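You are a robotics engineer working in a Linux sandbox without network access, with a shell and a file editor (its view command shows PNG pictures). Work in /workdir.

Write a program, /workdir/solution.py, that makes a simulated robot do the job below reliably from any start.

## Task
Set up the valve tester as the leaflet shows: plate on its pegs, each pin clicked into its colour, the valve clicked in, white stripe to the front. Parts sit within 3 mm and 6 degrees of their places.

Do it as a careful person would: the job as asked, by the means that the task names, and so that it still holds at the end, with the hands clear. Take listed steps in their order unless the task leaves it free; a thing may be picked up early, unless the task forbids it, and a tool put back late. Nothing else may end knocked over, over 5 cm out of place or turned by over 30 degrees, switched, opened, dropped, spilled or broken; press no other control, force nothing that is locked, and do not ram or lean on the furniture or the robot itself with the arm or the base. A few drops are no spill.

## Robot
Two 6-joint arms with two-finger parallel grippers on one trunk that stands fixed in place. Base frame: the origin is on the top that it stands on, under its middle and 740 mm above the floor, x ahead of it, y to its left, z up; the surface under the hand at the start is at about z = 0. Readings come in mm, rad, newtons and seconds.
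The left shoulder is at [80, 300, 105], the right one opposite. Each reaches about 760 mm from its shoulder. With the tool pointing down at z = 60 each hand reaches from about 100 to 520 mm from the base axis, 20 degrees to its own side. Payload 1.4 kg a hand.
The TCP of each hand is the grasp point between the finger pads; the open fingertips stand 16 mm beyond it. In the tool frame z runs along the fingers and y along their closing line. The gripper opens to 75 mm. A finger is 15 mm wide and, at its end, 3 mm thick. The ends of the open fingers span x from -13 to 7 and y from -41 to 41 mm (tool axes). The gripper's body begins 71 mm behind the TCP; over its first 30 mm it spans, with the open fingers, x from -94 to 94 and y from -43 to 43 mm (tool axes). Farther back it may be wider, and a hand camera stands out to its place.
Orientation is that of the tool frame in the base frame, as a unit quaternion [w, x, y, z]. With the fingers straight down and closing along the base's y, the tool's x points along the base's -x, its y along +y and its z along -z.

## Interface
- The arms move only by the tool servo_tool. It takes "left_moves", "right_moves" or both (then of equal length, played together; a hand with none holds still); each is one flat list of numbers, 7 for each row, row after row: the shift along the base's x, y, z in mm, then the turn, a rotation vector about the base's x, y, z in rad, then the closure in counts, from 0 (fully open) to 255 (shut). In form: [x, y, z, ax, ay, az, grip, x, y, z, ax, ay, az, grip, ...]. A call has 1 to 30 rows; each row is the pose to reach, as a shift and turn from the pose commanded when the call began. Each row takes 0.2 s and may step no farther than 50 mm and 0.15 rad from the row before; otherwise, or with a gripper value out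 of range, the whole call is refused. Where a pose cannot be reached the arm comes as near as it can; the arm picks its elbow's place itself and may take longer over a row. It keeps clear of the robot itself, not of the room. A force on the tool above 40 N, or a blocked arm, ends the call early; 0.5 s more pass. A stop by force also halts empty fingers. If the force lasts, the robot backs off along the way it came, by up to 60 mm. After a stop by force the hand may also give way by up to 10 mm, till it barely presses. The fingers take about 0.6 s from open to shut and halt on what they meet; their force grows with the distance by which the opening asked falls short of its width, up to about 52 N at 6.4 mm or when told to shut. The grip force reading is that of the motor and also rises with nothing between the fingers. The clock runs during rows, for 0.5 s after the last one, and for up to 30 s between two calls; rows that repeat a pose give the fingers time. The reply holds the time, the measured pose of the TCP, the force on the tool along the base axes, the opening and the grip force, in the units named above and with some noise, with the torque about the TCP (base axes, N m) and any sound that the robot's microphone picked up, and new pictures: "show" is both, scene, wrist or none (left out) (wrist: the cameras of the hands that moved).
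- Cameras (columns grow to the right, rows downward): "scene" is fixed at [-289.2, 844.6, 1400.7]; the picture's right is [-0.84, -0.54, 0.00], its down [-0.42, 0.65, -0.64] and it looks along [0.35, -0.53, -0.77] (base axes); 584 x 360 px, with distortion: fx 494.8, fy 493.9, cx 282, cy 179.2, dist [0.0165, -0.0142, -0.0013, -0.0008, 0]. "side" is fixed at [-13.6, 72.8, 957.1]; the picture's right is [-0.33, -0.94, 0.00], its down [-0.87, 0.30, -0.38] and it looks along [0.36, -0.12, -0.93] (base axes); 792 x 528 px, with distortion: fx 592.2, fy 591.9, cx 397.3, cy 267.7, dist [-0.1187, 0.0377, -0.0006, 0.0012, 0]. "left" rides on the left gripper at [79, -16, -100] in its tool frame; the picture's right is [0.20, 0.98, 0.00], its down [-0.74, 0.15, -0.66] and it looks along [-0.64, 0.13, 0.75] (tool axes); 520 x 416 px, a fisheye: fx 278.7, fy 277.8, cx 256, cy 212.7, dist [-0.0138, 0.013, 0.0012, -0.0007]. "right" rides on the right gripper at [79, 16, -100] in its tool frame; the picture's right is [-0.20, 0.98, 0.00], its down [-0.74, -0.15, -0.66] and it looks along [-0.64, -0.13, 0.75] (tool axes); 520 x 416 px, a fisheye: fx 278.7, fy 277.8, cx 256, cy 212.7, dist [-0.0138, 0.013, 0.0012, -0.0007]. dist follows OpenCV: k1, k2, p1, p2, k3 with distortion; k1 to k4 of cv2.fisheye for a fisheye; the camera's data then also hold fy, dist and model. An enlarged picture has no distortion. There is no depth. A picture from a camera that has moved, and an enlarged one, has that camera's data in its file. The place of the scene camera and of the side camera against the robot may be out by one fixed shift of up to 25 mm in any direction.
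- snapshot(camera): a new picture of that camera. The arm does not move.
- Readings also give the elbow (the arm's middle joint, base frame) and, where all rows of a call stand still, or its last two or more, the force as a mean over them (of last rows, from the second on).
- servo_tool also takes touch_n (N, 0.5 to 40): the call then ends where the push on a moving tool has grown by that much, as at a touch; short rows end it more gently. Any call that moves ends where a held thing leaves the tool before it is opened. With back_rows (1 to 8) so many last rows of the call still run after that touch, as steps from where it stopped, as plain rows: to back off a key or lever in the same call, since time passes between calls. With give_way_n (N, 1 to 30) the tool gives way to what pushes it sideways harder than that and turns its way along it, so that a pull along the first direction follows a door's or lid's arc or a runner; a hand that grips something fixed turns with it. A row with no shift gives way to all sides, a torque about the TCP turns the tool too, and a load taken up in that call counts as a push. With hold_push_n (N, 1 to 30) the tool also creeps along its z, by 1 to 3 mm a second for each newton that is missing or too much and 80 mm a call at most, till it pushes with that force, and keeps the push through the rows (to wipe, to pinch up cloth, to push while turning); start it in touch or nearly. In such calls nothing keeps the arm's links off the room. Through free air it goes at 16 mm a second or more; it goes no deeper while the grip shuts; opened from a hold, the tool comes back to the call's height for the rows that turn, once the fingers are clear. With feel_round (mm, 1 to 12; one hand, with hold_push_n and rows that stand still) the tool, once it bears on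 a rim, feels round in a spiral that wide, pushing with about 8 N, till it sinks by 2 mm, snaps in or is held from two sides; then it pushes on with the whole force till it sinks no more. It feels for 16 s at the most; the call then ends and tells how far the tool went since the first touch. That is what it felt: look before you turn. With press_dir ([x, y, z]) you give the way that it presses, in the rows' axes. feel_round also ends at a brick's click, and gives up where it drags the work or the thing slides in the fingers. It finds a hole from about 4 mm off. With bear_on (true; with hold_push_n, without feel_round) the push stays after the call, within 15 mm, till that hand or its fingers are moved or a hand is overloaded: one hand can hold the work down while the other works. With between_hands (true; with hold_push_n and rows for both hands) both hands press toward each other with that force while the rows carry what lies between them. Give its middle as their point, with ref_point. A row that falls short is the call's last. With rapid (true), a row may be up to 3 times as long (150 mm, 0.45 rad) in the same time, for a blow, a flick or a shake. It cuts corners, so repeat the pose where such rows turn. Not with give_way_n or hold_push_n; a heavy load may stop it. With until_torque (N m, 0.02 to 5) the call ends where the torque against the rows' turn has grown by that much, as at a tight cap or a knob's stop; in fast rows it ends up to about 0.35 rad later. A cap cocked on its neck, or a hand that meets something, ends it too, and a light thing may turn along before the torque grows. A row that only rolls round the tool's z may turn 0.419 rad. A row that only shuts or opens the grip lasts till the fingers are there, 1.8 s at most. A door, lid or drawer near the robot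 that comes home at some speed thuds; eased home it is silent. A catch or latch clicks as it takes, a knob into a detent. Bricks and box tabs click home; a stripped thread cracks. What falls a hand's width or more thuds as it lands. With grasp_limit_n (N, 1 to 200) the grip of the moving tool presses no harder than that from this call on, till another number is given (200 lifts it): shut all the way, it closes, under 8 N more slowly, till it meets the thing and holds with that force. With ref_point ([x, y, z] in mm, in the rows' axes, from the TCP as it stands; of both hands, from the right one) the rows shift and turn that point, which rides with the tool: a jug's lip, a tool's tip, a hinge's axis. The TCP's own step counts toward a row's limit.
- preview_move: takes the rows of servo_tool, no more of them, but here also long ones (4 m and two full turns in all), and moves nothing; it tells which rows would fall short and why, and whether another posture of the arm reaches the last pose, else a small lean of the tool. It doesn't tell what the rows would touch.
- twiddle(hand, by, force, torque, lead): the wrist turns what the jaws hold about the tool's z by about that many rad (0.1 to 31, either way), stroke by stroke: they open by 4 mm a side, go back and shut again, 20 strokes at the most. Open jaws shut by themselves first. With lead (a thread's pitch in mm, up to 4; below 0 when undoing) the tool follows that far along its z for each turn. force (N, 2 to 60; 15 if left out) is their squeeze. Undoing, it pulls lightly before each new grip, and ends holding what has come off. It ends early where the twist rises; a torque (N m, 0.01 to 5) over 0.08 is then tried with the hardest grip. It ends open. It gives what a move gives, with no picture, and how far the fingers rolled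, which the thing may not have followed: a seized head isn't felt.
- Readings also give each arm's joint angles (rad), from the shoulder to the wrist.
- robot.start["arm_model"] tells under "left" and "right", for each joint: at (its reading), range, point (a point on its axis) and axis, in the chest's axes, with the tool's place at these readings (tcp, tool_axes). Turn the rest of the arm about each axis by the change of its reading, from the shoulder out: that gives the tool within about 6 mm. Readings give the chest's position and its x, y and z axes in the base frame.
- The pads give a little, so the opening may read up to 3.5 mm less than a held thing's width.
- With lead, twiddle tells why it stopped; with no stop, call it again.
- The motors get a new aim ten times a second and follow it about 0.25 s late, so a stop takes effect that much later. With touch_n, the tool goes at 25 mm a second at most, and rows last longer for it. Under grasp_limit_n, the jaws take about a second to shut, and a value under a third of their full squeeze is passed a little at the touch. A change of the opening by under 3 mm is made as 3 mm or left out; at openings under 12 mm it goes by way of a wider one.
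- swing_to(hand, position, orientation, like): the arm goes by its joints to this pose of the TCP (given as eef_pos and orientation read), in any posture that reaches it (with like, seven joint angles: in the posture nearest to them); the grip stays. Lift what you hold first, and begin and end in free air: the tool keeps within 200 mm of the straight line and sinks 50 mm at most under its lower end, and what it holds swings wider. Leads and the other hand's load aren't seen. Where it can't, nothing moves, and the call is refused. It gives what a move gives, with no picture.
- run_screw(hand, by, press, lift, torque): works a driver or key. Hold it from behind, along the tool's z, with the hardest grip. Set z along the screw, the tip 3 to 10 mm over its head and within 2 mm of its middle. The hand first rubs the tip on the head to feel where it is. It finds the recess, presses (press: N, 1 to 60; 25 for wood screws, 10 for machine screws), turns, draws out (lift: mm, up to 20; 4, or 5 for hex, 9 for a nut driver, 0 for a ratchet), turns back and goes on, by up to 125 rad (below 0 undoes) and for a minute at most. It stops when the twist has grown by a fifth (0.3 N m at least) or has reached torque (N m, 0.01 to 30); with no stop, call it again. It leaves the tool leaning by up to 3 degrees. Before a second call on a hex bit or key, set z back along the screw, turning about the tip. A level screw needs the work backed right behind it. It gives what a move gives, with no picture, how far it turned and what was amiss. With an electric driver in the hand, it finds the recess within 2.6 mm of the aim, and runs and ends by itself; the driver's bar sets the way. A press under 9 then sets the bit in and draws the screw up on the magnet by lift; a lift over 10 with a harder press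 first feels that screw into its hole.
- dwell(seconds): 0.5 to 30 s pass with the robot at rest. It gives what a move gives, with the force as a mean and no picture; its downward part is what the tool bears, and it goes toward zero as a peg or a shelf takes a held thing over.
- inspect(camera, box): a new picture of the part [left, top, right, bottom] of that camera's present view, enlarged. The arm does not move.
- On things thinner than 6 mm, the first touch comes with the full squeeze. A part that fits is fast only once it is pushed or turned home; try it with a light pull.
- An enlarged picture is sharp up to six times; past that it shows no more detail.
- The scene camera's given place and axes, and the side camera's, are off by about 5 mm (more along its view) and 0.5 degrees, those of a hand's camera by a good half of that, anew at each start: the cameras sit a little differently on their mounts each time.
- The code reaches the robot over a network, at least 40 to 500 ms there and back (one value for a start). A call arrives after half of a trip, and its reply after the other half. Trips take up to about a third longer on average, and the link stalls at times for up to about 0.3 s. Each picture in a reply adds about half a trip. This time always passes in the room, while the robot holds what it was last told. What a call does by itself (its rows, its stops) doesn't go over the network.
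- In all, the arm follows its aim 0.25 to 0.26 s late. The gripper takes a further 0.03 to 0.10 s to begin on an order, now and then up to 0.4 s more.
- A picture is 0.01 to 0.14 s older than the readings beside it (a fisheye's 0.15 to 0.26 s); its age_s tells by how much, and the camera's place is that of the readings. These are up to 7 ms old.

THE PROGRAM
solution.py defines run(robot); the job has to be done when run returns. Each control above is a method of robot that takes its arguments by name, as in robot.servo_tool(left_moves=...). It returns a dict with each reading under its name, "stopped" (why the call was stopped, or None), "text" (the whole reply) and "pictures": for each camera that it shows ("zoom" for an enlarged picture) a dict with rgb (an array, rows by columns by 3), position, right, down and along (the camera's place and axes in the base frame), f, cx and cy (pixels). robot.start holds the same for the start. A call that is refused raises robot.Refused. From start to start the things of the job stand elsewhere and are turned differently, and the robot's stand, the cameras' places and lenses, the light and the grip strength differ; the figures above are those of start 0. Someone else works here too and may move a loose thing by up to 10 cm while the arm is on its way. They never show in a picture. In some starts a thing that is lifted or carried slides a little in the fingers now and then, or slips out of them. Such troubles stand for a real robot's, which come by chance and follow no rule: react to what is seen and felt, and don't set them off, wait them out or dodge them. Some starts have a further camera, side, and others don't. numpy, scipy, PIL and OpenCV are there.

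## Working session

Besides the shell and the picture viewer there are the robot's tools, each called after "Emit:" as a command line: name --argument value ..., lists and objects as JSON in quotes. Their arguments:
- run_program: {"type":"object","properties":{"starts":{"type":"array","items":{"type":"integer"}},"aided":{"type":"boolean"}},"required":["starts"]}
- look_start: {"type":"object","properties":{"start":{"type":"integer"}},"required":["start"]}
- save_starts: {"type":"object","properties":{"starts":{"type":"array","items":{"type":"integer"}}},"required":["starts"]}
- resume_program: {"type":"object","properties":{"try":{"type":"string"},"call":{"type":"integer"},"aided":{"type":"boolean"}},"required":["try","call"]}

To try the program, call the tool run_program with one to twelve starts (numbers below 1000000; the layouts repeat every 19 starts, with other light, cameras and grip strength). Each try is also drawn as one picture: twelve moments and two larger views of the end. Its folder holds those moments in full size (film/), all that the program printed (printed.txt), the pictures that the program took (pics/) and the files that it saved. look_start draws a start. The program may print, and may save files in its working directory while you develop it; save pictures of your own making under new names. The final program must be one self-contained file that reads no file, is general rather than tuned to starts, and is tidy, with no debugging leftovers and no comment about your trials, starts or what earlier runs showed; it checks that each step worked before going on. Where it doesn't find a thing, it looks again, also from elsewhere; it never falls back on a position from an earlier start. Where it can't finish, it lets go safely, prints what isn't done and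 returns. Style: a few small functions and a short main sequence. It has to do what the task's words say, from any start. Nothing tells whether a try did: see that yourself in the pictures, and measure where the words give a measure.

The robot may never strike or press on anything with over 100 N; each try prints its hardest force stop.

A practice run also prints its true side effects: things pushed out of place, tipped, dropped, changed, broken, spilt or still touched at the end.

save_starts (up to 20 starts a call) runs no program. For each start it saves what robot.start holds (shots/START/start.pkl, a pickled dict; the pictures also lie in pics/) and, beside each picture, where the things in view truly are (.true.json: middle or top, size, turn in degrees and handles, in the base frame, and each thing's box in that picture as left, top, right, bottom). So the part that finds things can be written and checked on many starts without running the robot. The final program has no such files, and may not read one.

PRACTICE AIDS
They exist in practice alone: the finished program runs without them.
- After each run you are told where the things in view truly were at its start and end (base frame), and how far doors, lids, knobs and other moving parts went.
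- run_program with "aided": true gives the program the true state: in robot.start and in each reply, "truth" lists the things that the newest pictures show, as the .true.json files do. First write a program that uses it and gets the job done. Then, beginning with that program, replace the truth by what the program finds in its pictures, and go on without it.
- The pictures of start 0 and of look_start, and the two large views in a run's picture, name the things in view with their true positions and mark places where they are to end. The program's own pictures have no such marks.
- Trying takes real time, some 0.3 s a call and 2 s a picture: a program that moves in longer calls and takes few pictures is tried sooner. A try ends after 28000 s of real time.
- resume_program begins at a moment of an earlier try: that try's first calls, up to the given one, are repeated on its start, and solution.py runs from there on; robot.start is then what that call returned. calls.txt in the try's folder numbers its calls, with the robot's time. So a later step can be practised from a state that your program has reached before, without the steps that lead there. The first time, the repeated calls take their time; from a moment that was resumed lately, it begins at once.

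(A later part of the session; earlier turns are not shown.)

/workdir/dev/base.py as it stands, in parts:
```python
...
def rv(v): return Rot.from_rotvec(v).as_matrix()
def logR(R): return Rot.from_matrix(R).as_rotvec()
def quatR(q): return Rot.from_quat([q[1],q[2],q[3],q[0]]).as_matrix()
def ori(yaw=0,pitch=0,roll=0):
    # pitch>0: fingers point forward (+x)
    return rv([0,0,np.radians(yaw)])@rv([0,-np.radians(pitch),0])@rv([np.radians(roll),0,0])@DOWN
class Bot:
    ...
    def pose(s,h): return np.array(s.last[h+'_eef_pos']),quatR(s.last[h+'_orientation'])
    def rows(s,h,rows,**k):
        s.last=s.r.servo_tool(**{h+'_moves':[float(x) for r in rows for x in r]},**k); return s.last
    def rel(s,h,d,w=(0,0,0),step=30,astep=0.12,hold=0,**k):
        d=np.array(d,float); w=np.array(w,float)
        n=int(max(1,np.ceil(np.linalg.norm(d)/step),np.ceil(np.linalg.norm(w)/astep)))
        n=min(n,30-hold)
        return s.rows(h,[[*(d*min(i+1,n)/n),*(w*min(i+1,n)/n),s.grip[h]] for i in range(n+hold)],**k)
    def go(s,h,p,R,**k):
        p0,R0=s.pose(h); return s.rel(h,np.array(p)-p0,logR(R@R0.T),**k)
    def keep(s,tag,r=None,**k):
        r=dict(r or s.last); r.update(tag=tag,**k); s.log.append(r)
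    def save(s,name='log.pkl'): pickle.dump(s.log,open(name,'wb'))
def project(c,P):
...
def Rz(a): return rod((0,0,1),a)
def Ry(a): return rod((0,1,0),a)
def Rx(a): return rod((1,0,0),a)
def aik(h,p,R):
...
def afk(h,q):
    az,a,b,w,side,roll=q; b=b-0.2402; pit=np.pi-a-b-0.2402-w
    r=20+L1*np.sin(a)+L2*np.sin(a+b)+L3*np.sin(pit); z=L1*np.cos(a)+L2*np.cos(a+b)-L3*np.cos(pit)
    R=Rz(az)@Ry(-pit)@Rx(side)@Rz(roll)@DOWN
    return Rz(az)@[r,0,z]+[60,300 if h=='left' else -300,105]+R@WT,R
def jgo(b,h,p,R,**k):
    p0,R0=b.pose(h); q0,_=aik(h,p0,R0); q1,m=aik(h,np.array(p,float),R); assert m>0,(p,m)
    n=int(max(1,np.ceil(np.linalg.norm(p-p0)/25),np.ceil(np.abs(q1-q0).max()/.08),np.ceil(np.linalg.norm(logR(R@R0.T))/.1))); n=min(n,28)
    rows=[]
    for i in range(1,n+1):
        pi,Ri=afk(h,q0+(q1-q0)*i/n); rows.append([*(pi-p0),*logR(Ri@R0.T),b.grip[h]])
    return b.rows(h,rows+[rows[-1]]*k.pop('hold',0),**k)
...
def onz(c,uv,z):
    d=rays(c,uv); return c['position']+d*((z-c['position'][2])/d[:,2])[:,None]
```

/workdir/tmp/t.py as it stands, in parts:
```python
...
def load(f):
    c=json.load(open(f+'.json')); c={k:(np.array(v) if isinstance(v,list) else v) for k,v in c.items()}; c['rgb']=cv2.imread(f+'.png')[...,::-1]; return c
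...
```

```bash
cd /workdir; cat > dev/pnp.py <<'E'
import sys,json; sys.path.insert(0,'/workdir/dev'); sys.path.insert(0,'/workdir/tmp')
from base import *
from scipy.optimize import least_squares
JACKS=np.array([[x,y,0.] for x in (-26,0,26) for y in (-65,-39,-13,13,39,65)])
def jack_blobs(c):
    im=c['rgb'].astype(np.float32); g=im[...,:2].mean(2)
    bg=cv2.medianBlur(g.astype(np.uint8),21).astype(np.float32)
    m=((g-bg>35)&(im[...,0]-im[...,2]>25)&(bg<120)).astype(np.uint8)
    cs,hi=cv2.findContours(m,cv2.RETR_CCOMP,cv2.CHAIN_APPROX_NONE); out=[]
    for k,cn in enumerate(cs):
        if hi[0][k][3]<0 and 15<cv2.contourArea(cn)<3000 and len(cn)>8:
            f=np.zeros_like(m); cv2.drawContours(f,[cv2.convexHull(cn)],0,1,-1)
            if hi[0][k][2]<0 and (m*f).sum()>.9*f.sum(): continue
            w=cv2.dilate(f,np.ones((3,3)))*np.clip((g-bg)/60,0,1); w=np.maximum(w,cv2.erode(f,np.ones((3,3))))
            M=cv2.moments(w); out.append((M['m10']/M['m00'],M['m01']/M['m00']))
    return np.array(out)
def moved(c,x):
    Q=rv(x[3:]); d=dict(c); d['position']=c['position']+x[:3]
    for k in ('right','down','along'): d[k]=Q@c[k]
    return d
def solve(c,O):
    uv=jack_blobs(c)
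    if len(uv)<10: return None
    W=onz(c,uv,O[2])-O; best=(0,)
    for w in W:
        for j in JACKS[[0,5,12,17,8]]:
            if np.linalg.norm(w-j)>70: continue
            G=JACKS+w-j
            A=None
            for tol in (9,8,6):
                d=np.linalg.norm(G[:,None]-W[None],axis=2); i=d.argmin(1); ok=d.min(1)<tol
                if ok.sum()<5: break
                H,_=cv2.findHomography(JACKS[ok,:2],W[i[ok],:2]) if ok.sum()>9 else (None,0)
                if H is not None: G=np.c_[cv2.perspectiveTransform(JACKS[None,:,:2],H)[0],np.zeros(18)]
                else: G=np.c_[np.c_[JACKS[:,:2],np.ones(18)]@np.linalg.lstsq(np.c_[JACKS[ok,:2],np.ones(ok.sum())],W[i[ok],:2],rcond=None)[0],np.zeros(18)]
            d=np.linalg.norm(G[:,None]-W[None],axis=2); i=d.argmin(1); ok=d.min(1)<2
            if ok.sum()>best[0]: best=(ok.sum(),i,ok)
    if best[0]<16: return None
    _,i,ok=best
    r=least_squares(lambda x:(project(moved(c,x),JACKS[ok]+O)-uv[i[ok]]).ravel(),np.zeros(6),x_scale=[1,1,1,.01,.01,.01])
    return moved(c,r.x),r.x,np.sqrt(np.mean(r.fun**2)),ok.sum()
if __name__=='__main__':
    out={}
    for s,T in ((0,(362,-25)),(3,(362,25)),(9,(312,-75))):
        L=pickle.load(open(f'runs/004_start{s}/log.pkl','rb')); O=np.array([T[0]-37,T[1],95.]); out[s]=[]
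        for a,z in zip(L[1::2],L[2::2]):
            h=a['hand']; r=solve(z['pictures']['zoom'],O)
            if r is None: print(s,h,'fail'); continue
            out[s].append(dict(h=h,r=a,cam=r[0],O=O))
            if s==0: print(s,h,r[1][:3],np.degrees(r[1][3:]),round(r[2],2),r[3])
    pickle.dump(out,open('tmp/cams.pkl','wb'))
E
python3 dev/pnp.py
```

```text
0 right [ 1.43 -5.84 -4.85] [-2.23 -2.3   0.88] 0.02 18
0 right [ 5.6  -0.91  6.25] [-2.06 -1.98  1.31] 0.02 18
0 right [ 0.61 -5.32 -0.66] [-2.47 -1.02  0.71] 0.02 18
0 right [-0.38 -5.43 -2.94] [-2.48 -0.86  0.45] 0.02 18
0 right [-0.88 -4.04 -8.24] [-2.82 -1.87  0.76] 0.02 18
0 right [-0.87 -3.76 -8.3 ] [-2.59 -1.98  0.36] 0.01 18
0 right [ 0.68 -4.67 -1.53] [-2.22 -0.64  0.52] 0.01 18
0 right [ 2.15 -3.72  0.49] [-2.2  -0.65  0.97] 0.02 18
0 right [-2.34 -3.08 -6.41] [-2.25 -0.51  0.02] 0.03 18
0 right [-0.36 -4.93  0.79] [-2.41 -1.05  1.02] 0.02 18
0 right [-0.12 -5.03 -6.7 ] [-2.62 -1.7   0.16] 0.01 18
0 right [-3.97 -2.02 -6.83] [-2.64 -1.38  0.97] 0.01 18
0 right [ 1.71 -4.26 -0.32] [-2.22 -0.55  0.9 ] 0.02 18
0 right [-0.36 -4.95 -4.2 ] [-2.63 -1.87  0.91] 0.02 18
0 right [ 4.26 -5.45  0.5 ] [-2.33 -1.92  0.75] 0.02 18
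0 right [ 4.78 -5.26 -0.59] [-2.02 -1.87  0.86] 0.02 18
0 left [-4.28  3.68  2.59] [-2.67  3.78  0.18] 0.02 18
0 left [-3.3  11.02  0.13] [-0.32  3.45 -0.77] 0.02 18
0 left [-1.08  9.07  3.26] [-0.37  4.45 -0.15] 0.02 18
0 left [5.38 8.02 3.96] [-0.01  4.5   1.45] 0.02 18
0 left [ 4.53  8.93 -0.81] [0.87 4.31 1.2 ] 0.02 18
0 left [-5.5   7.01 -2.4 ] [-1.09  4.34 -0.36] 0.01 18
0 left [-5.28  5.5  -0.68] [-1.38  3.87 -0.65] 0.02 18
0 left fail
0 left [-1.8   5.89  4.4 ] [-1.01  4.32  0.69] 0.02 17
0 left [4.19 6.55 7.36] [-0.92  4.41  1.25] 0.02 18
0 left [-0.07 12.31 -1.66] [0.88 4.6  1.04] 0.01 18
0 left [0.18 8.02 3.33] [0.3  4.45 0.66] 0.02 18
0 left [-3.65  8.89 -0.63] [ 0.06  3.97 -0.77] 0.02 18
0 left [-1.29  5.76  5.97] [-2.07  4.31  0.7 ] 0.01 18
0 left [2.05 7.83 6.95] [-1.5   4.37  0.74] 0.02 18
0 left [0.71 6.63 2.53] [-0.54  4.36  1.1 ] 0.01 18
```

```bash
cd /workdir; cat > dev/errm.py <<'E'
from pnp import *
D=pickle.load(open('tmp/cams.pkl','rb'))
def axes(h,q):
    az,a,b,w,side,roll=q; b=b-0.2402; pit=np.pi-a-b-0.2402-w
    B=np.array([60,300 if h=='left' else -300,105.]); Z=Rz(az)
    p2=B+Z@[20,0,0]; p3=p2+Z@[L1*np.sin(a),0,L1*np.cos(a)]; p4=p3+Z@[L2*np.sin(a+b),0,L2*np.cos(a+b)]; W=p4+Z@[L3*np.sin(pit),0,-L3*np.cos(pit)]
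    y=Z[:,1]; a5=Z@Ry(-pit)@[1,0,0]; a6=Z@Ry(-pit)@Rx(side)@[0,0,1]
    return np.array([B,p2,p3,p4,W,W]),np.array([[0,0,1],y,y,y,a5,a6])
def grav(h,q):
    P,A=axes(h,q); p,R=afk(h,q)
    ms=[(1.47,(P[1]+P[2])/2,1),(0.98,(P[2]+P[3])/2,2),(.47,(P[3]+P[4])/2,3),(.4,P[4],4),(.7,P[4]+R@[10,0,80],5)]
    return np.array([sum(A[j]@np.cross((c-P[j])/1000,[0,0,-9.81*m]) for m,c,l in ms if l>=j) for j in range(6)])
def prep(e):
    h=e['h']; r=e['r']; p,R=np.array(r[h+'_eef_pos']),quatR(r[h+'_orientation']); c0=r['pictures'][h]; c=e['cam']
    q,_=aik(h,p,R); P,A=axes(h,q)
    M0=Rot.from_matrix(np.array([c0['right'],c0['down'],c0['along']]).T).as_matrix(); M=Rot.from_matrix(np.array([c['right'],c['down'],c['along']]).T).as_matrix()
    y=np.r_[c['position']-c0['position'],logR(M@M0.T)]
    J=np.r_[np.cross(A,c0['position']-P).T,A.T]
    C=np.zeros((6,6)); C[:3,:3]=R; C[3:,3:]=R
    return y,J,C,grav(h,q),q
if __name__=='__main__':
  W=np.diag([1,1,1,200,200,200.])
  for s in D:
    for h in ('right','left'):
        E=[prep(e) for e in D[s] if e['h']==h]
        for name,f in (('off',lambda y,J,C,g,q:np.c_[J[:,:5],C,np.eye(6)[:,:3]]),('off+comp',lambda y,J,C,g,q:np.c_[J[:,:5],C,np.eye(6)[:,:3],(J*g)[:,1:5]]),('off+comp+sg',lambda y,J,C,g,q:np.c_[J[:,:5],C,np.eye(6)[:,:3],(J*g)[:,1:5],(J*np.tanh(g/.1))[:,1:5]]),('off+scale',lambda y,J,C,g,q:np.c_[J[:,:5],C,np.eye(6)[:,:3],(J*g)[:,1:5],J*q])):
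            A=np.vstack([W@f(*e) for e in E]); y=np.concatenate([W@e[0] for e in E])
            x=np.linalg.lstsq(A,y,rcond=1e-7)[0]; res=(y-A@x).reshape(-1,6)
            print(s,h,name,'rms',res.std(0),'dq',np.degrees(x[:5]),'cam',x[5:8],np.degrees(x[8:11]),'O',x[11:14],np.degrees(x[14:]))
E
python3 dev/errm.py
```

```text
0 right off rms [0.37 0.33 0.48 0.61 0.19 0.45] dq [ 0.4  -0.28  0.29  0.78 -2.12] cam [ 3.7  -4.7  -2.83] [-0.05 -0.26 -1.94] O [ 2.3   4.39 -2.43] []
0 right off+comp rms [0.37 0.28 0.49 0.58 0.2  0.42] dq [ 0.4  -0.4   0.87  0.62 -2.12] cam [ 3.68 -4.7  -3.24] [-0.05 -0.19 -1.93] O [ 2.37  4.42 -2.01] [ 0.02 -0.07 -0.06 -0.57]
0 right off+comp+sg rms [0.34 0.26 0.49 0.57 0.21 0.43] dq [  0.41  -0.46   0.49 169.57  -2.12] cam [ 3.65 -4.72 -3.15] [-0.05 -0.21 -1.92] O [ 2.34  4.39 -1.76] [   0.02   -0.07    0.07   -1.46    0.05    0.49 -169.09    0.19]
0 right off+scale rms [0.38 0.28 0.46 0.57 0.19 0.4 ] dq [ 0.39 -1.08  1.75  0.71 -2.13] cam [ 3.97 -4.76 -3.4 ] [-0.06 -0.06 -1.95] O [ 2.32  4.49 -1.48] [ 0.14 -0.22 -0.16  1.34  0.01 -0.9   0.06 -0.17  0.91 -0.09]
0 left off rms [0.59 0.55 0.54 0.91 0.47 0.71] dq [ 1.4   0.04 -1.03  3.36 -3.79] cam [-1.2  -5.5  -4.57] [ 0.12 -0.06 -1.28] O [ 9.26  3.74 -8.75] []
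0 left off+comp rms [0.6  0.52 0.53 0.47 0.39 0.66] dq [ 1.38 -0.48 -0.01  3.18 -3.69] cam [-1.36 -5.46 -4.78] [ 0.2  -0.08 -1.31] O [ 9.67  3.11 -6.92] [ 0.05 -0.05 -0.26  0.59]
0 left off+comp+sg rms [0.57 0.45 0.51 0.35 0.39 0.64] dq [ 1.37 -0.7   0.48 91.71 -3.73] cam [-1.15 -5.61 -4.22] [ 0.16 -0.11 -1.32] O [ 9.64  3.49 -4.98] [  0.05  -0.16  -0.01  -0.8    0.17   0.48 -89.02   0.28]
0 left off+scale rms [0.51 0.37 0.53 0.45 0.45 0.57] dq [ 1.14  1.11 -1.24  4.72 -3.61] cam [-2.02 -5.55 -5.29] [ 0.23 -0.36 -1.37] O [ 9.83  3.06 -9.56] [-0.2  -0.   -0.81 -5.62 -0.24  1.99  0.2  -0.43 -2.99 -0.03]
3 right off rms [ 33.57   7.52  89.91  25.   185.44  17.58] dq [ -2.3  -16.99  18.94 -28.75  16.82] cam [ 9.16 19.62 20.99] [ 28.17  11.06 -13.86] O [ 28.74 -35.29  -8.62] []
3 right off+comp rms [ 32.12  12.89  90.31  28.46 181.42  18.8 ] dq [ -2.35 -25.76  68.67 -13.1   14.9 ] cam [ -0.91  18.4  -89.2 ] [ 25.24  21.67 -13.34] O [ 63.98   4.33 -61.2 ] [  0.42  -6.52 -35.91 -54.02]
3 right off+comp+sg rms [ 33.59  15.66  92.06  30.9  179.    18.77] dq [    -4.06 301434.43     35.76 114518.23     14.87] cam [  3.25  15.11 -87.68] [ 23.98  21.6  -14.7 ] O [ 59.02  11.17 -50.27] [      0.82      -6.64     -30.05     -74.99 -301462.87      35.76 -114538.72       4.08]
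3 right off+scale rms [ 31.12  13.89  89.22  33.37 178.74  16.17] dq [ -3.03 -66.13  90.53 -97.44  14.41] cam [  5.67  20.02 -60.01] [ 26.06  27.66 -13.16] O [ 35.91 -24.77  62.17] [  7.23  -6.53 -11.56 287.76   1.41 -44.3    3.13  37.17 138.89   4.78]
3 left off rms [ 17.16 134.32 119.66  32.23  86.63 114.32] dq [ -3.61  -8.39 -30.91  29.92 -28.95] cam [ -8.27  -8.89 167.64] [-40.65  -7.03  -8.23] O [ 19.78  -7.9  -75.53] []
3 left off+comp rms [ 23.9  127.15 116.71  47.19  79.36  95.83] dq [ -1.31 -20.88 -72.48 -24.89 -40.38] cam [ 90.65  11.7  355.66] [-45.69 -36.6   -4.78] O [ 64.19 -32.12 224.86] [  1.42  13.66  74.31 167.69]
3 left off+comp+sg rms [ 26.2  126.   116.7   46.87  72.17  96.35] dq [   -1.56   -14.45   -54.44 51272.8    -37.45] cam [ 88.05   0.6  347.9 ] [-42.56 -36.48  -5.63] O [ 69.86 -31.49 157.34] [     1.52     17.22     97.1     152.23     -4.11    -54.44 -51307.57      2.96]
3 left off+scale rms [ 31.7  119.13 110.52  35.26  75.21  94.83] dq [  22.18   57.71 -117.43  -77.75  -36.96] cam [ 26.97  56.85 301.38] [-42.46 -54.04   0.13] O [ 179.02 -184.42  132.08] [ -19.58   50.07  133.18 -415.39   32.53  151.59  -75.99   29.03 -238.14   27.68]
9 right off rms [ 47.65  98.9  121.29  63.62 186.39  79.97] dq [-44.6  -16.17 -27.76  16.98  47.16] cam [105.98 -61.15  41.12] [ 30.58   9.02 -49.24] O [  28.12  140.78 -125.91] []
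9 right off+comp rms [ 56.36 107.09 129.22  72.1  145.27  82.36] dq [ -57.64  -39.87  251.07 -132.79   48.93] cam [122.97 -87.82 128.77] [ 26.75   8.21 -61.13] O [-62.36 133.02 286.07] [ -1.28 -34.68 116.97 -33.62]
9 right off+comp+sg rms [ 59.59 103.08 128.88  74.53 139.81  85.02] dq [   -61.59    -24.63     70.12 -35202.46     49.06] cam [121.59 -99.91 103.  ] [ 25.71   6.64 -64.85] O [-58.89 157.98 116.57] [    1.98   -21.7     87.36  -140.23   -13.33    70.12 35121.69    25.8 ]
9 right off+scale rms [ 48.79 100.2  127.56  60.23 133.33  83.27] dq [-92.09 196.42 -56.16 -30.96  41.03] cam [ 84.75 -74.73  78.25] [ 25.44  42.24 -50.38] O [  11.93  154.15 -104.94] [-47.43   4.67  60.35 534.87  64.54 339.29   4.75   6.39 302.84  26.78]
9 left off rms [0.67 0.46 1.22 0.44 0.34 0.45] dq [-0.06  0.01  0.29  2.78  0.9 ] cam [-1.62  2.03 -0.34] [-0.2  -0.    1.55] O [10.12 -3.08 -4.68] []
9 left off+comp rms [0.67 0.45 1.19 0.38 0.36 0.46] dq [-0.11 -0.05  1.65  2.27  0.9 ] cam [-1.45  1.81  0.34] [-0.24  0.02  1.5 ] O [10.09 -2.3  -2.86] [ 0.   -0.19  0.27 -0.28]
9 left off+comp+sg rms [0.65 0.43 1.18 0.39 0.39 0.46] dq [-0.12 -0.03  0.85 18.92  0.9 ] cam [-1.5   1.79  0.4 ] [-0.26  0.02  1.5 ] O [10.11 -2.21 -2.76] [  0.    -0.2    0.4   -1.01  -0.03   0.85 -16.78   0.14]
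9 left off+scale rms [0.63 0.47 1.15 0.31 0.38 0.39] dq [ 0.04 -2.22  4.85  2.38  0.9 ] cam [-1.8   1.38  1.63] [-0.31 -0.06  1.46] O [10.23 -1.19 -0.02] [ 0.38 -0.69  0.28 -2.31  0.25 -3.04  0.07 -0.42 -0.78  0.21]
```

```bash
cd /workdir; cat > dev/errm2.py <<'E'
from errm import *
W=np.diag([1,1,1,200,200,200.])
for s in D:
    for e in D[s]:
        y=prep(e)[0]
        if np.abs(y[:3]).max()>30 or np.abs(y[3:]).max()>.15: print('out',s,e['h'],y); e['bad']=1
for name in ('off','comp','sg'):
  for s in D:
    A=[];Y=[]
    for e in D[s]:
        if 'bad' in e: continue
        y,J,C,g,q=prep(e)
        X=np.c_[J[:,:5],C]
        if name!='off': X=np.c_[X,(J*g)[:,1:5]]
        if name=='sg': X=np.c_[X,(J*np.tanh(g/.05))[:,4]]
        Z=np.zeros_like(X); sc=np.r_[e['cam']['position']-e['O'],0,0,0]
        A.append(W@np.c_[np.c_[X,Z] if e['h']=='right' else np.c_[Z,X],-np.eye(6)[:,:3],-sc]); Y.append(W@y)
    A=np.vstack(A);Y=np.concatenate(Y); x=np.linalg.lstsq(A,Y,rcond=1e-7)[0]; res=(Y-A@x).reshape(-1,6); n=X.shape[1]
    print(s,name,'rms',res.std(0),'O',x[-4:-1],'pitch',26*(1+x[-1]))
    for x1 in (x[:n],x[n:2*n]): print('    dq',np.degrees(x1[:5]),'cam',x1[5:8],np.degrees(x1[8:11]),np.degrees(x1[11:]))
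E
python3 dev/errm2.py
```

```text
out 3 right [ 133.36    7.1  -253.04    0.02   -3.08    0.02]
out 3 right [ 103.33    8.17 -321.15    0.03   -3.08    0.02]
out 3 left [  -9.39 -511.6  -392.57   -0.03   -1.33    1.72]
out 3 left [ -11.61 -400.01 -334.56   -0.03   -1.52    1.81]
out 9 right [ 132.49    5.18 -230.29   -0.01   -3.12    0.01]
out 9 right [  17.15    3.73 -297.12    0.     -3.12    0.01]
out 9 right [ -12.6   483.93 -251.4     0.01   -0.91   -1.72]
out 9 right [  54.79    3.72 -372.74   -0.01   -3.12   -0.  ]
0 off rms [0.57 0.69 0.74 0.81 0.4  0.61] O [-6.23 -4.8   6.05] pitch 25.972359940074412
    dq [ 0.79 -0.48  0.3   1.   -2.23] cam [ 2.89 -3.33 -6.22] [ 0.09 -0.28 -1.65] []
    dq [ 1.55  0.09 -0.74  2.93 -3.74] cam [-1.86 -4.85 -2.16] [ 0.23  0.04 -1.14] []
3 off rms [0.74 0.65 1.14 1.03 0.61 0.62] O [-5.24  0.39  3.77] pitch 25.913795839240677
    dq [-0.46  0.6  -0.29  2.51  0.77] cam [-9.64 -0.89  7.07] [ 0.03 -0.3   1.52] []
    dq [ 0.51  0.17 -0.31  1.9  -0.71] cam [-2.59 -0.54  2.52] [-0.18 -0.09 -0.12] []
9 off rms [0.71 0.71 1.27 0.42 0.65 0.39] O [-7.33  0.37  3.65] pitch 26.02472016289179
    dq [ 0.39 -0.32  0.12  1.85  0.19] cam [-1.36  1.22  2.08] [ 0.48  0.05 -0.11] []
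    dq [ 0.12  0.46 -0.36  2.93  0.85] cam [-1.86  2.21  2.24] [-0.16  0.05  1.69] []
0 comp rms [0.59 0.65 0.74 0.62 0.38 0.58] O [-6.3  -4.54  3.73] pitch 26.00540140747921
    dq [ 0.84 -0.78  1.75  0.59 -2.26] cam [ 3.1  -3.24 -6.55] [ 0.1  -0.23 -1.59] [ 0.04 -0.14 -0.13 -0.32]
    dq [ 1.51 -0.45  1.05  2.45 -3.65] cam [-2.05 -4.72 -2.53] [ 0.28  0.05 -1.19] [ 0.05 -0.18 -0.01  0.39]
3 comp rms [0.74 0.48 1.17 0.86 0.5  0.62] O [-5.01  1.58  0.62] pitch 25.99858873400257
    dq [-0.38  0.56  0.92  1.85  0.74] cam [-9.03 -0.52  6.79] [ 0.04 -0.19  1.58] [-0.01 -0.1   0.02 -0.87]
    dq [ 0.51 -0.44  0.63  1.01 -0.65] cam [-2.36  0.57  1.29] [-0.13 -0.03 -0.13] [0.08 0.01 0.33 0.03]
9 comp rms [0.6  0.69 1.13 0.56 0.46 0.43] O [-7.89 -0.09  2.32] pitch 25.973037026515467
    dq [ 0.52 -0.69 -0.65  1.9   0.08] cam [-1.2   1.26  3.22] [ 0.44 -0.    0.04] [ 0.11  0.19 -0.06  0.61]
    dq [0.   0.5  0.63 2.44 0.85] cam [-1.7   1.89  3.14] [-0.25  0.07  1.59] [-0.02 -0.13  0.35 -0.55]
0 sg rms [0.58 0.66 0.74 0.61 0.4  0.57] O [-6.31 -4.54  3.67] pitch 26.00847826509982
    dq [ 0.84 -0.78  1.82  0.57 -2.27] cam [ 3.09 -3.24 -6.59] [ 0.09 -0.24 -1.59] [ 0.04 -0.15 -0.11 -0.92  0.11]
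    dq [ 1.5  -0.46  1.12  2.43 -3.65] cam [-2.06 -4.72 -2.58] [ 0.28  0.05 -1.19] [ 0.05 -0.19 -0.01 -0.13  0.09]
3 sg rms [0.74 0.48 1.17 0.84 0.51 0.61] O [-5.01  1.59  0.57] pitch 25.993261105831767
    dq [-0.38  0.56  0.92  1.85  0.78] cam [-9.02 -0.51  6.9 ] [ 0.05 -0.18  1.58] [-0.01 -0.1   0.02 -0.2  -0.14]
    dq [ 0.5  -0.45  0.75  1.01 -0.66] cam [-2.46  0.55  1.29] [-0.11 -0.05 -0.13] [ 0.08 -0.    0.32 -1.09  0.19]
9 sg rms [0.6  0.69 1.13 0.56 0.46 0.43] O [-7.89 -0.09  2.31] pitch 25.97395628592968
    dq [ 0.52 -0.69 -0.65  1.9   0.08] cam [-1.2   1.25  3.22] [ 0.45 -0.    0.04] [ 0.11  0.19 -0.06  0.45  0.03]
    dq [0.   0.5  0.63 2.43 0.86] cam [-1.69  1.9   3.13] [-0.25  0.08  1.59] [-0.02 -0.13  0.35 -0.68  0.02]
```

```bash
cd /workdir; cat > dev/errm3.py <<'E'
from errm import *
W=np.diag([1,1,1,200,200,200.])
for s in D:
    L=pickle.load(open(f'runs/004_start{s}/log.pkl','rb'))[1::2]
    for e in D[s]:
        y=prep(e)[0]; h=e['h']
        if np.abs(y[:3]).max()>30 or np.abs(y[3:]).max()>.15: e['bad']=1
        k=[r['time'] for r in L].index(e['r']['time'])
        qq=lambda r: aik(h,np.array(r[h+'_eef_pos']),quatR(r[h+'_orientation']))[0]
        e['dir']=np.sign(qq(L[k])-(qq(L[k-1]) if k%16 else aik(h,np.array([330,300 if h=='left' else -300,260.]),ori(0,30))[0]))
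def feats(e,name):
    y,J,C,g,q=prep(e); P,A=axes(e['h'],q); u=lambda v:np.r_[v/np.linalg.norm(v),0,0,0]
    X=[J[:,:5],C]
    if 'comp' in name: X+=[(J*g)[:,1:4]]
    if 'dir' in name: X+=[J*e['dir']]
    if 'len' in name: X+=[np.c_[u(P[2]-P[1]),u(P[3]-P[2]),u(P[4]-P[3])]]
    if 'base' in name: X+=[np.eye(6)[:,:5]]
    if 'scale' in name: X+=[J*q]
    if 'sin' in name: X+=[J*np.sin(q),J*np.cos(q)]
    return y,np.hstack(X)
for name in ('off','dir','len','base','scale','comp len','comp base','comp len base','dir comp len base'):
  for s in D:
    A=[];Y=[]
    for e in D[s]:
        if 'bad' in e: continue
        y,X=feats(e,name); Z=np.zeros_like(X)
        A.append(W@np.c_[np.c_[X,Z] if e['h']=='right' else np.c_[Z,X],-np.eye(6)[:,:3]]); Y.append(W@y)
    A=np.vstack(A);Y=np.concatenate(Y); x=np.linalg.lstsq(A,Y,rcond=1e-6)[0]; res=(Y-A@x).reshape(-1,6); n=X.shape[1]
    print(s,name,'rms',res.std(0),'O',x[-3:])
    if name in('dir','len','comp len base'):
      for x1 in (x[:n],x[n:2*n]): print('    ',np.where(np.abs(x1[11:])<.03,np.degrees(x1[11:]),x1[11:]))
E
python3 dev/errm3.py
```

```text
0 off rms [0.58 0.71 0.73 0.81 0.4  0.61] O [-6.16 -4.79  6.23]
3 off rms [0.78 0.64 1.14 1.03 0.61 0.62] O [-5.    0.35  4.23]
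9 off rms [0.72 0.69 1.27 0.42 0.66 0.39] O [-7.41  0.36  3.62]
0 dir rms [0.48 0.63 0.72 0.81 0.39 0.45] O [-6.55 -4.83  6.24]
     [-0.13  0.01 -0.05 -0.01 -0.07 -0.06]
     [-0.15  0.03  0.03 -0.02 -0.1  -0.02]
3 dir rms [0.71 0.56 1.07 0.89 0.65 0.5 ] O [-5.37  0.65  4.99]
     [-0.1  -0.1  -0.02 -0.09 -0.15 -0.05]
     [-0.19 -0.04 -0.01 -0.07 -0.19 -0.05]
9 dir rms [0.62 0.76 1.07 0.44 0.63 0.38] O [-7.79 -0.01  4.67]
     [-0.12  0.05 -0.02 -0.03 -0.12 -0.02]
     [-0.08 -0.14  0.01 -0.02 -0.   -0.  ]
0 len rms [0.57 0.6  0.65 0.8  0.37 0.6 ] O [-5.81 -5.47  4.14]
     [-1.03 -1.62 -0.26]
     [2.97 0.47 2.78]
3 len rms [0.71 0.58 1.13 1.03 0.6  0.62] O [-4.28  1.13  2.83]
     [ 0.84  1.35 -1.03]
     [ 2.59 -1.54  3.25]
9 len rms [0.63 0.5  1.2  0.39 0.58 0.38] O [-6.32 -0.92  4.55]
     [ 0.17 -1.93  0.27]
     [ 1.84  4.42 -2.15]
0 base rms [0.49 0.4  0.55 0.69 0.36 0.48] O [-4.06 -2.76  3.61]
3 base rms [0.79 0.46 1.2  0.82 0.53 0.48] O [-3.46  0.54  1.93]
9 base rms [0.53 0.34 1.03 0.31 0.44 0.28] O [-4.55  0.51  3.19]
0 scale rms [0.59 0.58 0.76 0.63 0.37 0.56] O [-6.45 -4.9   3.4 ]
3 scale rms [0.74 0.52 1.17 0.82 0.47 0.6 ] O [-4.93  1.24  1.43]
9 scale rms [0.61 0.69 1.12 0.56 0.51 0.37] O [-7.65 -0.41  2.91]
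0 comp len rms [0.57 0.62 0.65 0.62 0.32 0.59] O [-5.97 -5.36  4.07]
3 comp len rms [0.66 0.56 1.13 0.81 0.48 0.62] O [-4.61  1.75 -1.73]
9 comp len rms [0.59 0.5  1.03 0.51 0.5  0.36] O [-6.49 -1.41  3.31]
0 comp base rms [0.48 0.38 0.52 0.44 0.34 0.48] O [-4.18 -2.61  2.8 ]
3 comp base rms [0.77 0.47 1.16 0.68 0.42 0.48] O [-3.61  0.93  0.29]
9 comp base rms [0.54 0.3  0.98 0.34 0.42 0.26] O [-4.73  0.37  2.38]
0 comp len base rms [0.47 0.38 0.52 0.42 0.34 0.48] O [-4.19 -2.51  2.34]
     [ 0.02 -0.03  0.17  0.24  0.2   1.64 -1.75  1.86  1.58  0.03 -0.43]
     [ 0.05  0.05 -0.25  0.64 -1.19  1.46  5.94  0.65 -3.92  0.36 -0.45]
3 comp len base rms [0.67 0.55 1.15 0.62 0.43 0.48] O [-3.38  1.36 -0.77]
     [ 0.02 -0.3   0.45 -0.49  2.67 -0.87  0.48 -0.34  0.44  0.31 -0.43]
     [ 0.1   0.12  0.6   0.68 -1.76  6.11  2.9  -1.01  0.33  0.51 -0.86]
9 comp len base rms [0.51 0.34 0.96 0.31 0.41 0.26] O [-4.79  0.19  1.51]
     [ 0.05  0.23  0.12 -0.23 -0.29  1.72 -1.24  0.95 -2.11 -0.11 -0.2 ]
     [ 0.02 -0.27  0.28  0.21  0.42  2.48  6.03 -1.14  0.6   0.11 -0.59]
0 dir comp len base rms [0.33 0.32 0.46 0.39 0.28 0.28] O [-4.4  -2.36  2.36]
3 dir comp len base rms [0.64 0.51 0.96 0.47 0.36 0.39] O [-3.57  1.56  0.13]
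9 dir comp len base rms [0.54 0.35 0.66 0.25 0.39 0.21] O [-4.86  0.14  1.86]
```

```bash
cd /workdir; cat > dev/e3.py <<'E'
def run(robot):
    b=Bot(robot); b.keep('start')
    b.rel('right',[-5,0,45],[0,-.15,0])
    h='right'
    jgo(b,h,np.array([330,-300,260.]),ori(0,30))
    jgo(b,h,np.array([300,-60,170.]),ori(45,30),hold=2); b.keep('at')
    q,_=aik(h,*b.pose(h))
    def jstep(dq,tag,**k):
        nonlocal q
        p0,R0=afk(h,q); q=q+dq; p1,R1=afk(h,q)
        b.rows(h,[[*(p1-p0),*logR(R1@R0.T),0]],**k); b.keep(tag,q=q.copy())
    for s,n in ((1,10),(-1,20),(1,20),(-1,10)):
        for i in range(n): jstep(s*np.array([.002,.002,-.002,.004,.004,.004]),'j')
    robot.dwell(seconds=3); b.last=robot.dwell(seconds=1); b.keep('dwell',q=q.copy())
    for s,n in ((1,8),(-1,8),(1,8)):
        for i in range(n): jstep(s*np.array([.002,.002,-.002,.004,.004,.004]),'jc',show='wrist')
    b.save()
E
cat dev/base.py dev/e3.py > solution.py
```

```text
(no output)
```

Emit:
run_program --starts '[0,8]'

```text
start 0: the program ran to its end; ended at 123 s after 89 calls; force stops 0; side effects: none; picture: runs/005_start0/film.png
truly, at the start (base frame, mm): punched test plate middle [353.0, 255.0, 21.0], turned -70.0 degrees; red pin middle [283.0, -239.0, 17.0], turned 102.0 degrees; blue pin middle [342.0, -280.0, 34.0], turned -90.0 degrees; black pin middle [292.0, -305.0, 34.0], turned -90.0 degrees; green pin middle [278.0, -204.0, 17.0], turned 35.0 degrees; yellow pin middle [342.0, -230.0, 34.0], turned -90.0 degrees; red based valve middle [422.0, -250.0, 67.0], turned -65.0 degrees; card valve tester middle [362.0, -25.0, 58.0], turned -90.0 degrees; blue job board middle [357.0, -25.0, 16.0], turned -90.0 degrees; valve tester leaflet middle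 [619.0, 1.0, 133.0], turned -92.0 degrees
truly, at the end (base frame, mm): punched test plate middle [353.0, 255.0, 21.0], turned -70.0 degrees; red pin middle [283.0, -239.0, 17.0], turned 102.0 degrees; blue pin middle [342.0, -280.0, 34.0], turned -90.0 degrees; black pin middle [292.0, -305.0, 34.0], turned -90.0 degrees; green pin middle [278.0, -204.0, 17.0], turned 35.0 degrees; yellow pin middle [342.0, -230.0, 34.0], turned -90.0 degrees; red based valve middle [422.0, -250.0, 67.0], turned -65.0 degrees; card valve tester middle [362.0, -25.0, 58.0], turned -90.0 degrees; blue job board middle [357.0, -25.0, 16.0], turned -90.0 degrees; valve tester leaflet middle [619.0, 1.0, 133.0], turned -92.0 degrees

start 8: the program ran to its end; ended at 92 s after 89 calls; force stops 0; side effects: none; picture: runs/005_start8/film.png
truly, at the start (base frame, mm): punched test plate middle [357.0, 237.0, 21.0], turned -86.0 degrees; red pin middle [292.0, -255.0, 34.0], turned -90.0 degrees; blue pin middle [342.0, -280.0, 34.0], turned -90.0 degrees; black pin middle [292.0, -305.0, 34.0], turned -90.0 degrees; green pin middle [292.0, -205.0, 34.0], turned -90.0 degrees; yellow pin middle [342.0, -230.0, 34.0], turned -90.0 degrees; red based valve middle [422.0, -250.0, 67.0], turned -65.0 degrees; card valve tester middle [362.0, -25.0, 58.0], turned -90.0 degrees; blue job board middle [357.0, -25.0, 16.0], turned -90.0 degrees; valve tester leaflet middle [610.0, -25.0, 133.0], turned -90.0 degrees
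truly, at the end (base frame, mm): punched test plate middle [357.0, 237.0, 21.0], turned -86.0 degrees; red pin middle [292.0, -255.0, 34.0], turned -90.0 degrees; blue pin middle [342.0, -280.0, 34.0], turned -90.0 degrees; black pin middle [292.0, -305.0, 34.0], turned -90.0 degrees; green pin middle [292.0, -205.0, 34.0], turned -90.0 degrees; yellow pin middle [342.0, -230.0, 34.0], turned -90.0 degrees; red based valve middle [422.0, -250.0, 67.0], turned -65.0 degrees; card valve tester middle [362.0, -25.0, 58.0], turned -90.0 degrees; blue job board middle [357.0, -25.0, 16.0], turned -90.0 degrees; valve tester leaflet middle [610.0, -25.0, 133.0], turned -90.0 degrees
```

```bash
cd /workdir; python3 -c "import matplotlib; print(matplotlib.__version__)"; cat > tmp/t.py <<'E'
import sys; sys.path.insert(0,'dev')
from base import *
np.set_printoptions(precision=1)
for s in (0,8):
    L=pickle.load(open(f'runs/005_start{s}/log.pkl','rb')); h='right'
    qq=lambda r: aik(h,np.array(r[h+'_eef_pos']),quatR(r[h+'_orientation']))[0]
    q0=qq(L[1])
    for r in L[2:63:2]:
        print(r['tag'],1000*(r['q']-q0),1000*(qq(r)-q0),r[h+'_ft_force'],r[h+'_torque'] ) if s==0 else print(1000*(r['q']-q0)[0],1000*(qq(r)-q0))
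E
python3 tmp/t.py
```

```text
j [ 2.  2. -2.  4.  4.  4.] [ 2.2  0.9 -0.7  1.8  0.1 -0.3] [-1.2, -0.3, 0.3] [-0.04, -0.01, -0.04]
j [ 6.  6. -6. 12. 12. 12.] [ 5.1  4.9  1.4  1.  -0.2  9.9] [-0.7, -1.9, -0.4] [-0.01, -0.05, -0.03]
j [ 10.  10. -10.  20.  20.  20.] [11.3  8.3 -0.2  5.1  6.5 15. ] [0.6, 1.7, 1.5] [-0.05, -0.02, -0.1]
j [ 14.  14. -14.  28.  28.  28.] [17.9 17.4 -2.8 15.  11.8 25. ] [-2.6, -2.6, -3.2] [0.04, -0.09, -0.06]
j [ 18.  18. -18.  36.  36.  36.] [22.2 16.8 -1.8 12.9 16.7 33.2] [-2.1, -2.5, -1.0] [0.02, -0.07, -0.09]
j [ 18.  18. -18.  36.  36.  36.] [21.6 18.1 -2.1 18.1 25.5 40. ] [-2.1, -2.7, -2.4] [0.05, 0.01, 0.03]
j [ 14.  14. -14.  28.  28.  28.] [18.4 17.9 -1.8 18.2 24.8 34.2] [-2.5, -1.0, -1.3] [0.01, 0.01, 0.02]
j [ 10.  10. -10.  20.  20.  20.] [19.6 18.5 -2.8 14.2 20.3 23.8] [2.9, 2.7, 3.3] [-0.02, 0.14, 0.1]
j [ 6.  6. -6. 12. 12. 12.] [13.1 17.3 -1.4  8.3 14.2 20.7] [2.3, 1.5, 1.8] [-0.05, 0.1, 0.06]
j [ 2.  2. -2.  4.  4.  4.] [ 7.8 16.6  1.4 -0.7 13.4 13.9] [1.7, 2.6, 1.4] [-0.02, 0.04, 0.06]
j [-2. -2.  2. -4. -4. -4.] [ 5.1 15.7  5.3 -5.5  6.2  4.7] [1.4, 1.9, 0.8] [-0.04, 0.05, 0.05]
j [ -6.  -6.   6. -12. -12. -12.] [  2.5  13.4   7.  -16.6  -4.3  -2.1] [1.5, 3.0, 1.2] [-0.07, 0.1, 0.08]
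j [-10. -10.  10. -20. -20. -20.] [  0.9  13.7   6.2 -15.8 -12.9 -11.2] [1.1, 3.5, 2.5] [-0.01, 0.08, 0.08]
j [-14. -14.  14. -28. -28. -28.] [ -3.9   8.5  11.1 -24.4 -24.6 -20.1] [2.3, 2.8, 1.3] [0.01, 0.09, 0.06]
j [-18. -18.  18. -36. -36. -36.] [ -9.5   0.8  19.5 -39.1 -23.4 -24.3] [1.3, 2.1, 0.8] [-0.02, 0.05, 0.06]
j [-18. -18.  18. -36. -36. -36.] [-10.2  -2.4  24.2 -41.5 -34.4 -30.8] [2.2, 1.7, 2.3] [-0.03, 0.09, 0.03]
j [-14. -14.  14. -28. -28. -28.] [-10.8  -1.7  22.4 -38.5 -31.1 -22.7] [-0.5, -0.4, -1.8] [0.01, 0.0, -0.06]
j [-10. -10.  10. -20. -20. -20.] [ -5.5  -2.4  23.1 -38.5 -32.7 -22.9] [0.7, 0.4, 0.4] [0.04, 0.01, -0.03]
j [ -6.  -6.   6. -12. -12. -12.] [ -3.2   0.8  18.9 -28.8 -25.1 -15.1] [-1.8, -2.7, -3.0] [0.04, -0.05, -0.07]
j [-2. -2.  2. -4. -4. -4.] [  2.1   0.8  18.  -27.6 -20.6 -10.5] [-1.1, -2.5, -1.5] [0.02, -0.05, -0.04]
j [ 2.  2. -2.  4.  4.  4.] [  5.5   5.1  12.9 -16.6  -9.    3.5] [-2.1, -2.0, -1.7] [0.01, -0.04, -0.04]
j [ 6.  6. -6. 12. 12. 12.] [ 7.8  6.7 10.2 -7.7 -0.3  9.1] [-1.3, -1.5, -1.9] [0.04, -0.04, -0.08]
j [ 10.  10. -10.  20.  20.  20.] [12.   9.3 10.4 -3.8  5.6 16.5] [-1.3, -1.8, -1.9] [0.04, -0.06, -0.05]
j [ 14.  14. -14.  28.  28.  28.] [14.9 10.7  7.   4.7 18.7 25. ] [-1.2, -1.8, -2.4] [0.02, -0.04, -0.06]
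j [ 18.  18. -18.  36.  36.  36.] [18.8 17.1 -0.  13.6 28.2 35.6] [-0.9, -2.0, -2.0] [0.09, -0.09, 0.01]
j [ 18.  18. -18.  36.  36.  36.] [18.2 23.7 -7.3 22.9 29.8 36.9] [-0.3, -0.4, -0.9] [-0.09, -0.06, -0.06]
j [ 14.  14. -14.  28.  28.  28.] [21.2 24.3 -8.1 22.6 23.6 33.6] [-0.3, -2.0, -2.1] [-0.01, 0.0, 0.08]
j [ 10.  10. -10.  20.  20.  20.] [17.1 24.5 -8.  22.3 23.4 28.6] [-0.3, -0.9, -0.7] [0.01, 0.04, 0.07]
j [ 6.  6. -6. 12. 12. 12.] [14.4 24.  -8.3 15.1 18.8 20.2] [2.9, 2.9, 3.0] [-0.13, 0.05, 0.07]
j [ 2.  2. -2.  4.  4.  4.] [ 7.  23.7 -8.8 12.3 13.2 15.1] [2.4, 4.2, 2.8] [-0.09, 0.08, 0.03]
dwell [ 0.  0.  0.  0. -0.  0.] [ 5.4 23.1 -7.1  9.7  9.4  9.3] [1.5, 1.2, 1.9] [-0.09, 0.09, 0.02]
2.0000000000000018 [ 2.5  2.8  0.8  1.8 -1.2  6.3]
6.000000000000005 [ 5.2  4.6  1.5  1.7  4.6 10.5]
10.000000000000009 [13.7  9.5  1.4  1.4  4.5 19.8]
14.000000000000012 [13.1 18.4  0.6  9.2 17.7 28.3]
18.000000000000014 [18.6 19.6 -0.9 13.2 19.2 33.6]
18.000000000000014 [21.8 21.2 -1.9 19.  26.6 38.9]
14.000000000000012 [17.6 24.2 -5.6 22.6 26.9 40.3]
10.000000000000009 [16.6 21.8 -2.9 16.  18.4 33.1]
6.000000000000005 [13.7 22.3 -3.  12.8 19.3 29.2]
2.0000000000000018 [ 9.9 21.4  1.   3.7 12.7 26.4]
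-2.0000000000000018 [11.2 19.7  4.7 -6.2 -6.7  8.8]
-6.000000000000005 [ -0.5  19.5   4.4 -10.5 -14.6   7.6]
-10.000000000000009 [ -0.7  11.   16.4 -26.7 -18.5  -3.4]
-14.000000000000012 [ -4.5   8.6  17.1 -30.4 -27.5  -7.4]
-18.000000000000014 [-10.5   2.9  23.5 -38.8 -31.7 -17. ]
-18.000000000000014 [-12.3   2.7  23.6 -41.6 -35.8 -20.6]
-14.000000000000012 [ -5.9   3.1  22.4 -39.8 -35.5 -22.5]
-10.000000000000009 [ -5.3   2.9  22.3 -40.1 -33.5 -21.7]
-6.000000000000005 [ -0.5   4.   21.  -33.7 -25.  -12. ]
-2.0000000000000018 [  1.    3.7  16.2 -18.7 -14.6  -4.2]
2.0000000000000018 [  3.    5.6  14.8 -16.8  -2.2   6.1]
6.000000000000005 [ 7.4  9.7 11.6 -7.5  1.3 15.8]
10.000000000000009 [10.9 12.2  9.1  1.5  8.  22.8]
14.000000000000012 [13.3 13.   7.5  8.5 17.  33. ]
18.000000000000014 [21.  16.8  4.4 13.7 17.8 35.4]
18.000000000000014 [21.3 20.6  0.1 19.3 23.7 42. ]
14.000000000000012 [17.5 20.   0.3 15.7 23.2 42.1]
10.000000000000009 [19.4 20.3 -1.1 10.5 20.3 34.4]
6.000000000000005 [15.3 18.7 -0.2  6.7 15.2 34.1]
2.0000000000000018 [ 9.4 20.9 -1.8  5.9  9.2 23.1]
0.0 [ 6.6 19.1  0.3  4.2  4.8 14. ]Traceback (most recent call last):
  File "<string>", line 1, in <module>
    import matplotlib; print(matplotlib.__version__)
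    ^^^^^^^^^^^^^^^^^
ModuleNotFoundError: No module named 'matplotlib'
```

```bash
cd /workdir; cat > dev/e3.py <<'E'
def run(robot):
    b=Bot(robot); b.keep('start'); f=open('out.txt','w')
    def P(*a): print(*a,file=f,flush=True)
    np.set_printoptions(precision=1)
    b.rel('right',[-5,0,45],[0,-.15,0])
    h='right'
    jgo(b,h,np.array([330,-300,260.]),ori(0,30))
    jgo(b,h,np.array([300,-60,170.]),ori(45,30),hold=2); p0,R0=b.pose(h)
    for i in range(4): b.last=robot.dwell(seconds=1); P('dwell',b.pose(h)[0]-p0)
    for i in range(8): b.rel(h,[0,0,0]); P('zero',b.pose(h)[0]-p0,b.last['time'])
    for i in range(4): b.rel(h,[0,0,0],hold=8); P('zero8',b.pose(h)[0]-p0,b.last['time'])
    for i in range(4): b.last=robot.dwell(seconds=1); P('dwell',b.pose(h)[0]-p0)
    rng=np.random.default_rng(0)
    for name,gain,k in (('g1',1,{}),('g.6',.6,{}),('g1hold',1,dict(hold=3)),('touch',1,dict(touch_n=30))):
        for t in range(3):
            p=p0+rng.uniform(-6,6,3); es=[]
            for i in range(10):
                p1,R1=b.pose(h); b.rel(h,gain*(p-p1),gain*logR(R0@R1.T),**k); es.append(b.pose(h)[0]-p)
            P(name,np.linalg.norm(es,axis=1),np.linalg.norm(np.array(es)[:,:2],axis=1))
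    for t in range(3):
        b.go(h,p0,R0); b.go(h,p0,R0); b.go(h,p0,R0); p=b.pose(h)[0]
        for i in range(8): b.rel(h,[0,0,-2]); P('down',b.pose(h)[0]-p,b.last[h+'_ft_force'])
E
cat dev/base.py dev/e3.py > solution.py
```

```text
(no output)
```

Emit:
run_program --starts '[0]'

```text
start 0: the program ran to its end; ended at 251 s after 176 calls; force stops 0; side effects: none; picture: runs/006_start0/film.png
truly, at the start (base frame, mm): punched test plate middle [353.0, 255.0, 21.0], turned -70.0 degrees; red pin middle [283.0, -239.0, 17.0], turned 102.0 degrees; blue pin middle [342.0, -280.0, 34.0], turned -90.0 degrees; black pin middle [292.0, -305.0, 34.0], turned -90.0 degrees; green pin middle [278.0, -204.0, 17.0], turned 35.0 degrees; yellow pin middle [342.0, -230.0, 34.0], turned -90.0 degrees; red based valve middle [422.0, -250.0, 67.0], turned -65.0 degrees; card valve tester middle [362.0, -25.0, 58.0], turned -90.0 degrees; blue job board middle [357.0, -25.0, 16.0], turned -90.0 degrees; valve tester leaflet middle [619.0, 1.0, 133.0], turned -92.0 degrees
truly, at the end (base frame, mm): punched test plate middle [353.0, 255.0, 21.0], turned -70.0 degrees; red pin middle [283.0, -239.0, 17.0], turned 102.0 degrees; blue pin middle [342.0, -280.0, 34.0], turned -90.0 degrees; black pin middle [292.0, -305.0, 34.0], turned -90.0 degrees; green pin middle [278.0, -204.0, 17.0], turned 35.0 degrees; yellow pin middle [342.0, -230.0, 34.0], turned -90.0 degrees; red based valve middle [422.0, -250.0, 67.0], turned -65.0 degrees; card valve tester middle [362.0, -25.0, 58.0], turned -90.0 degrees; blue job board middle [357.0, -25.0, 16.0], turned -90.0 degrees; valve tester leaflet middle [619.0, 1.0, 133.0], turned -92.0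 degrees
```

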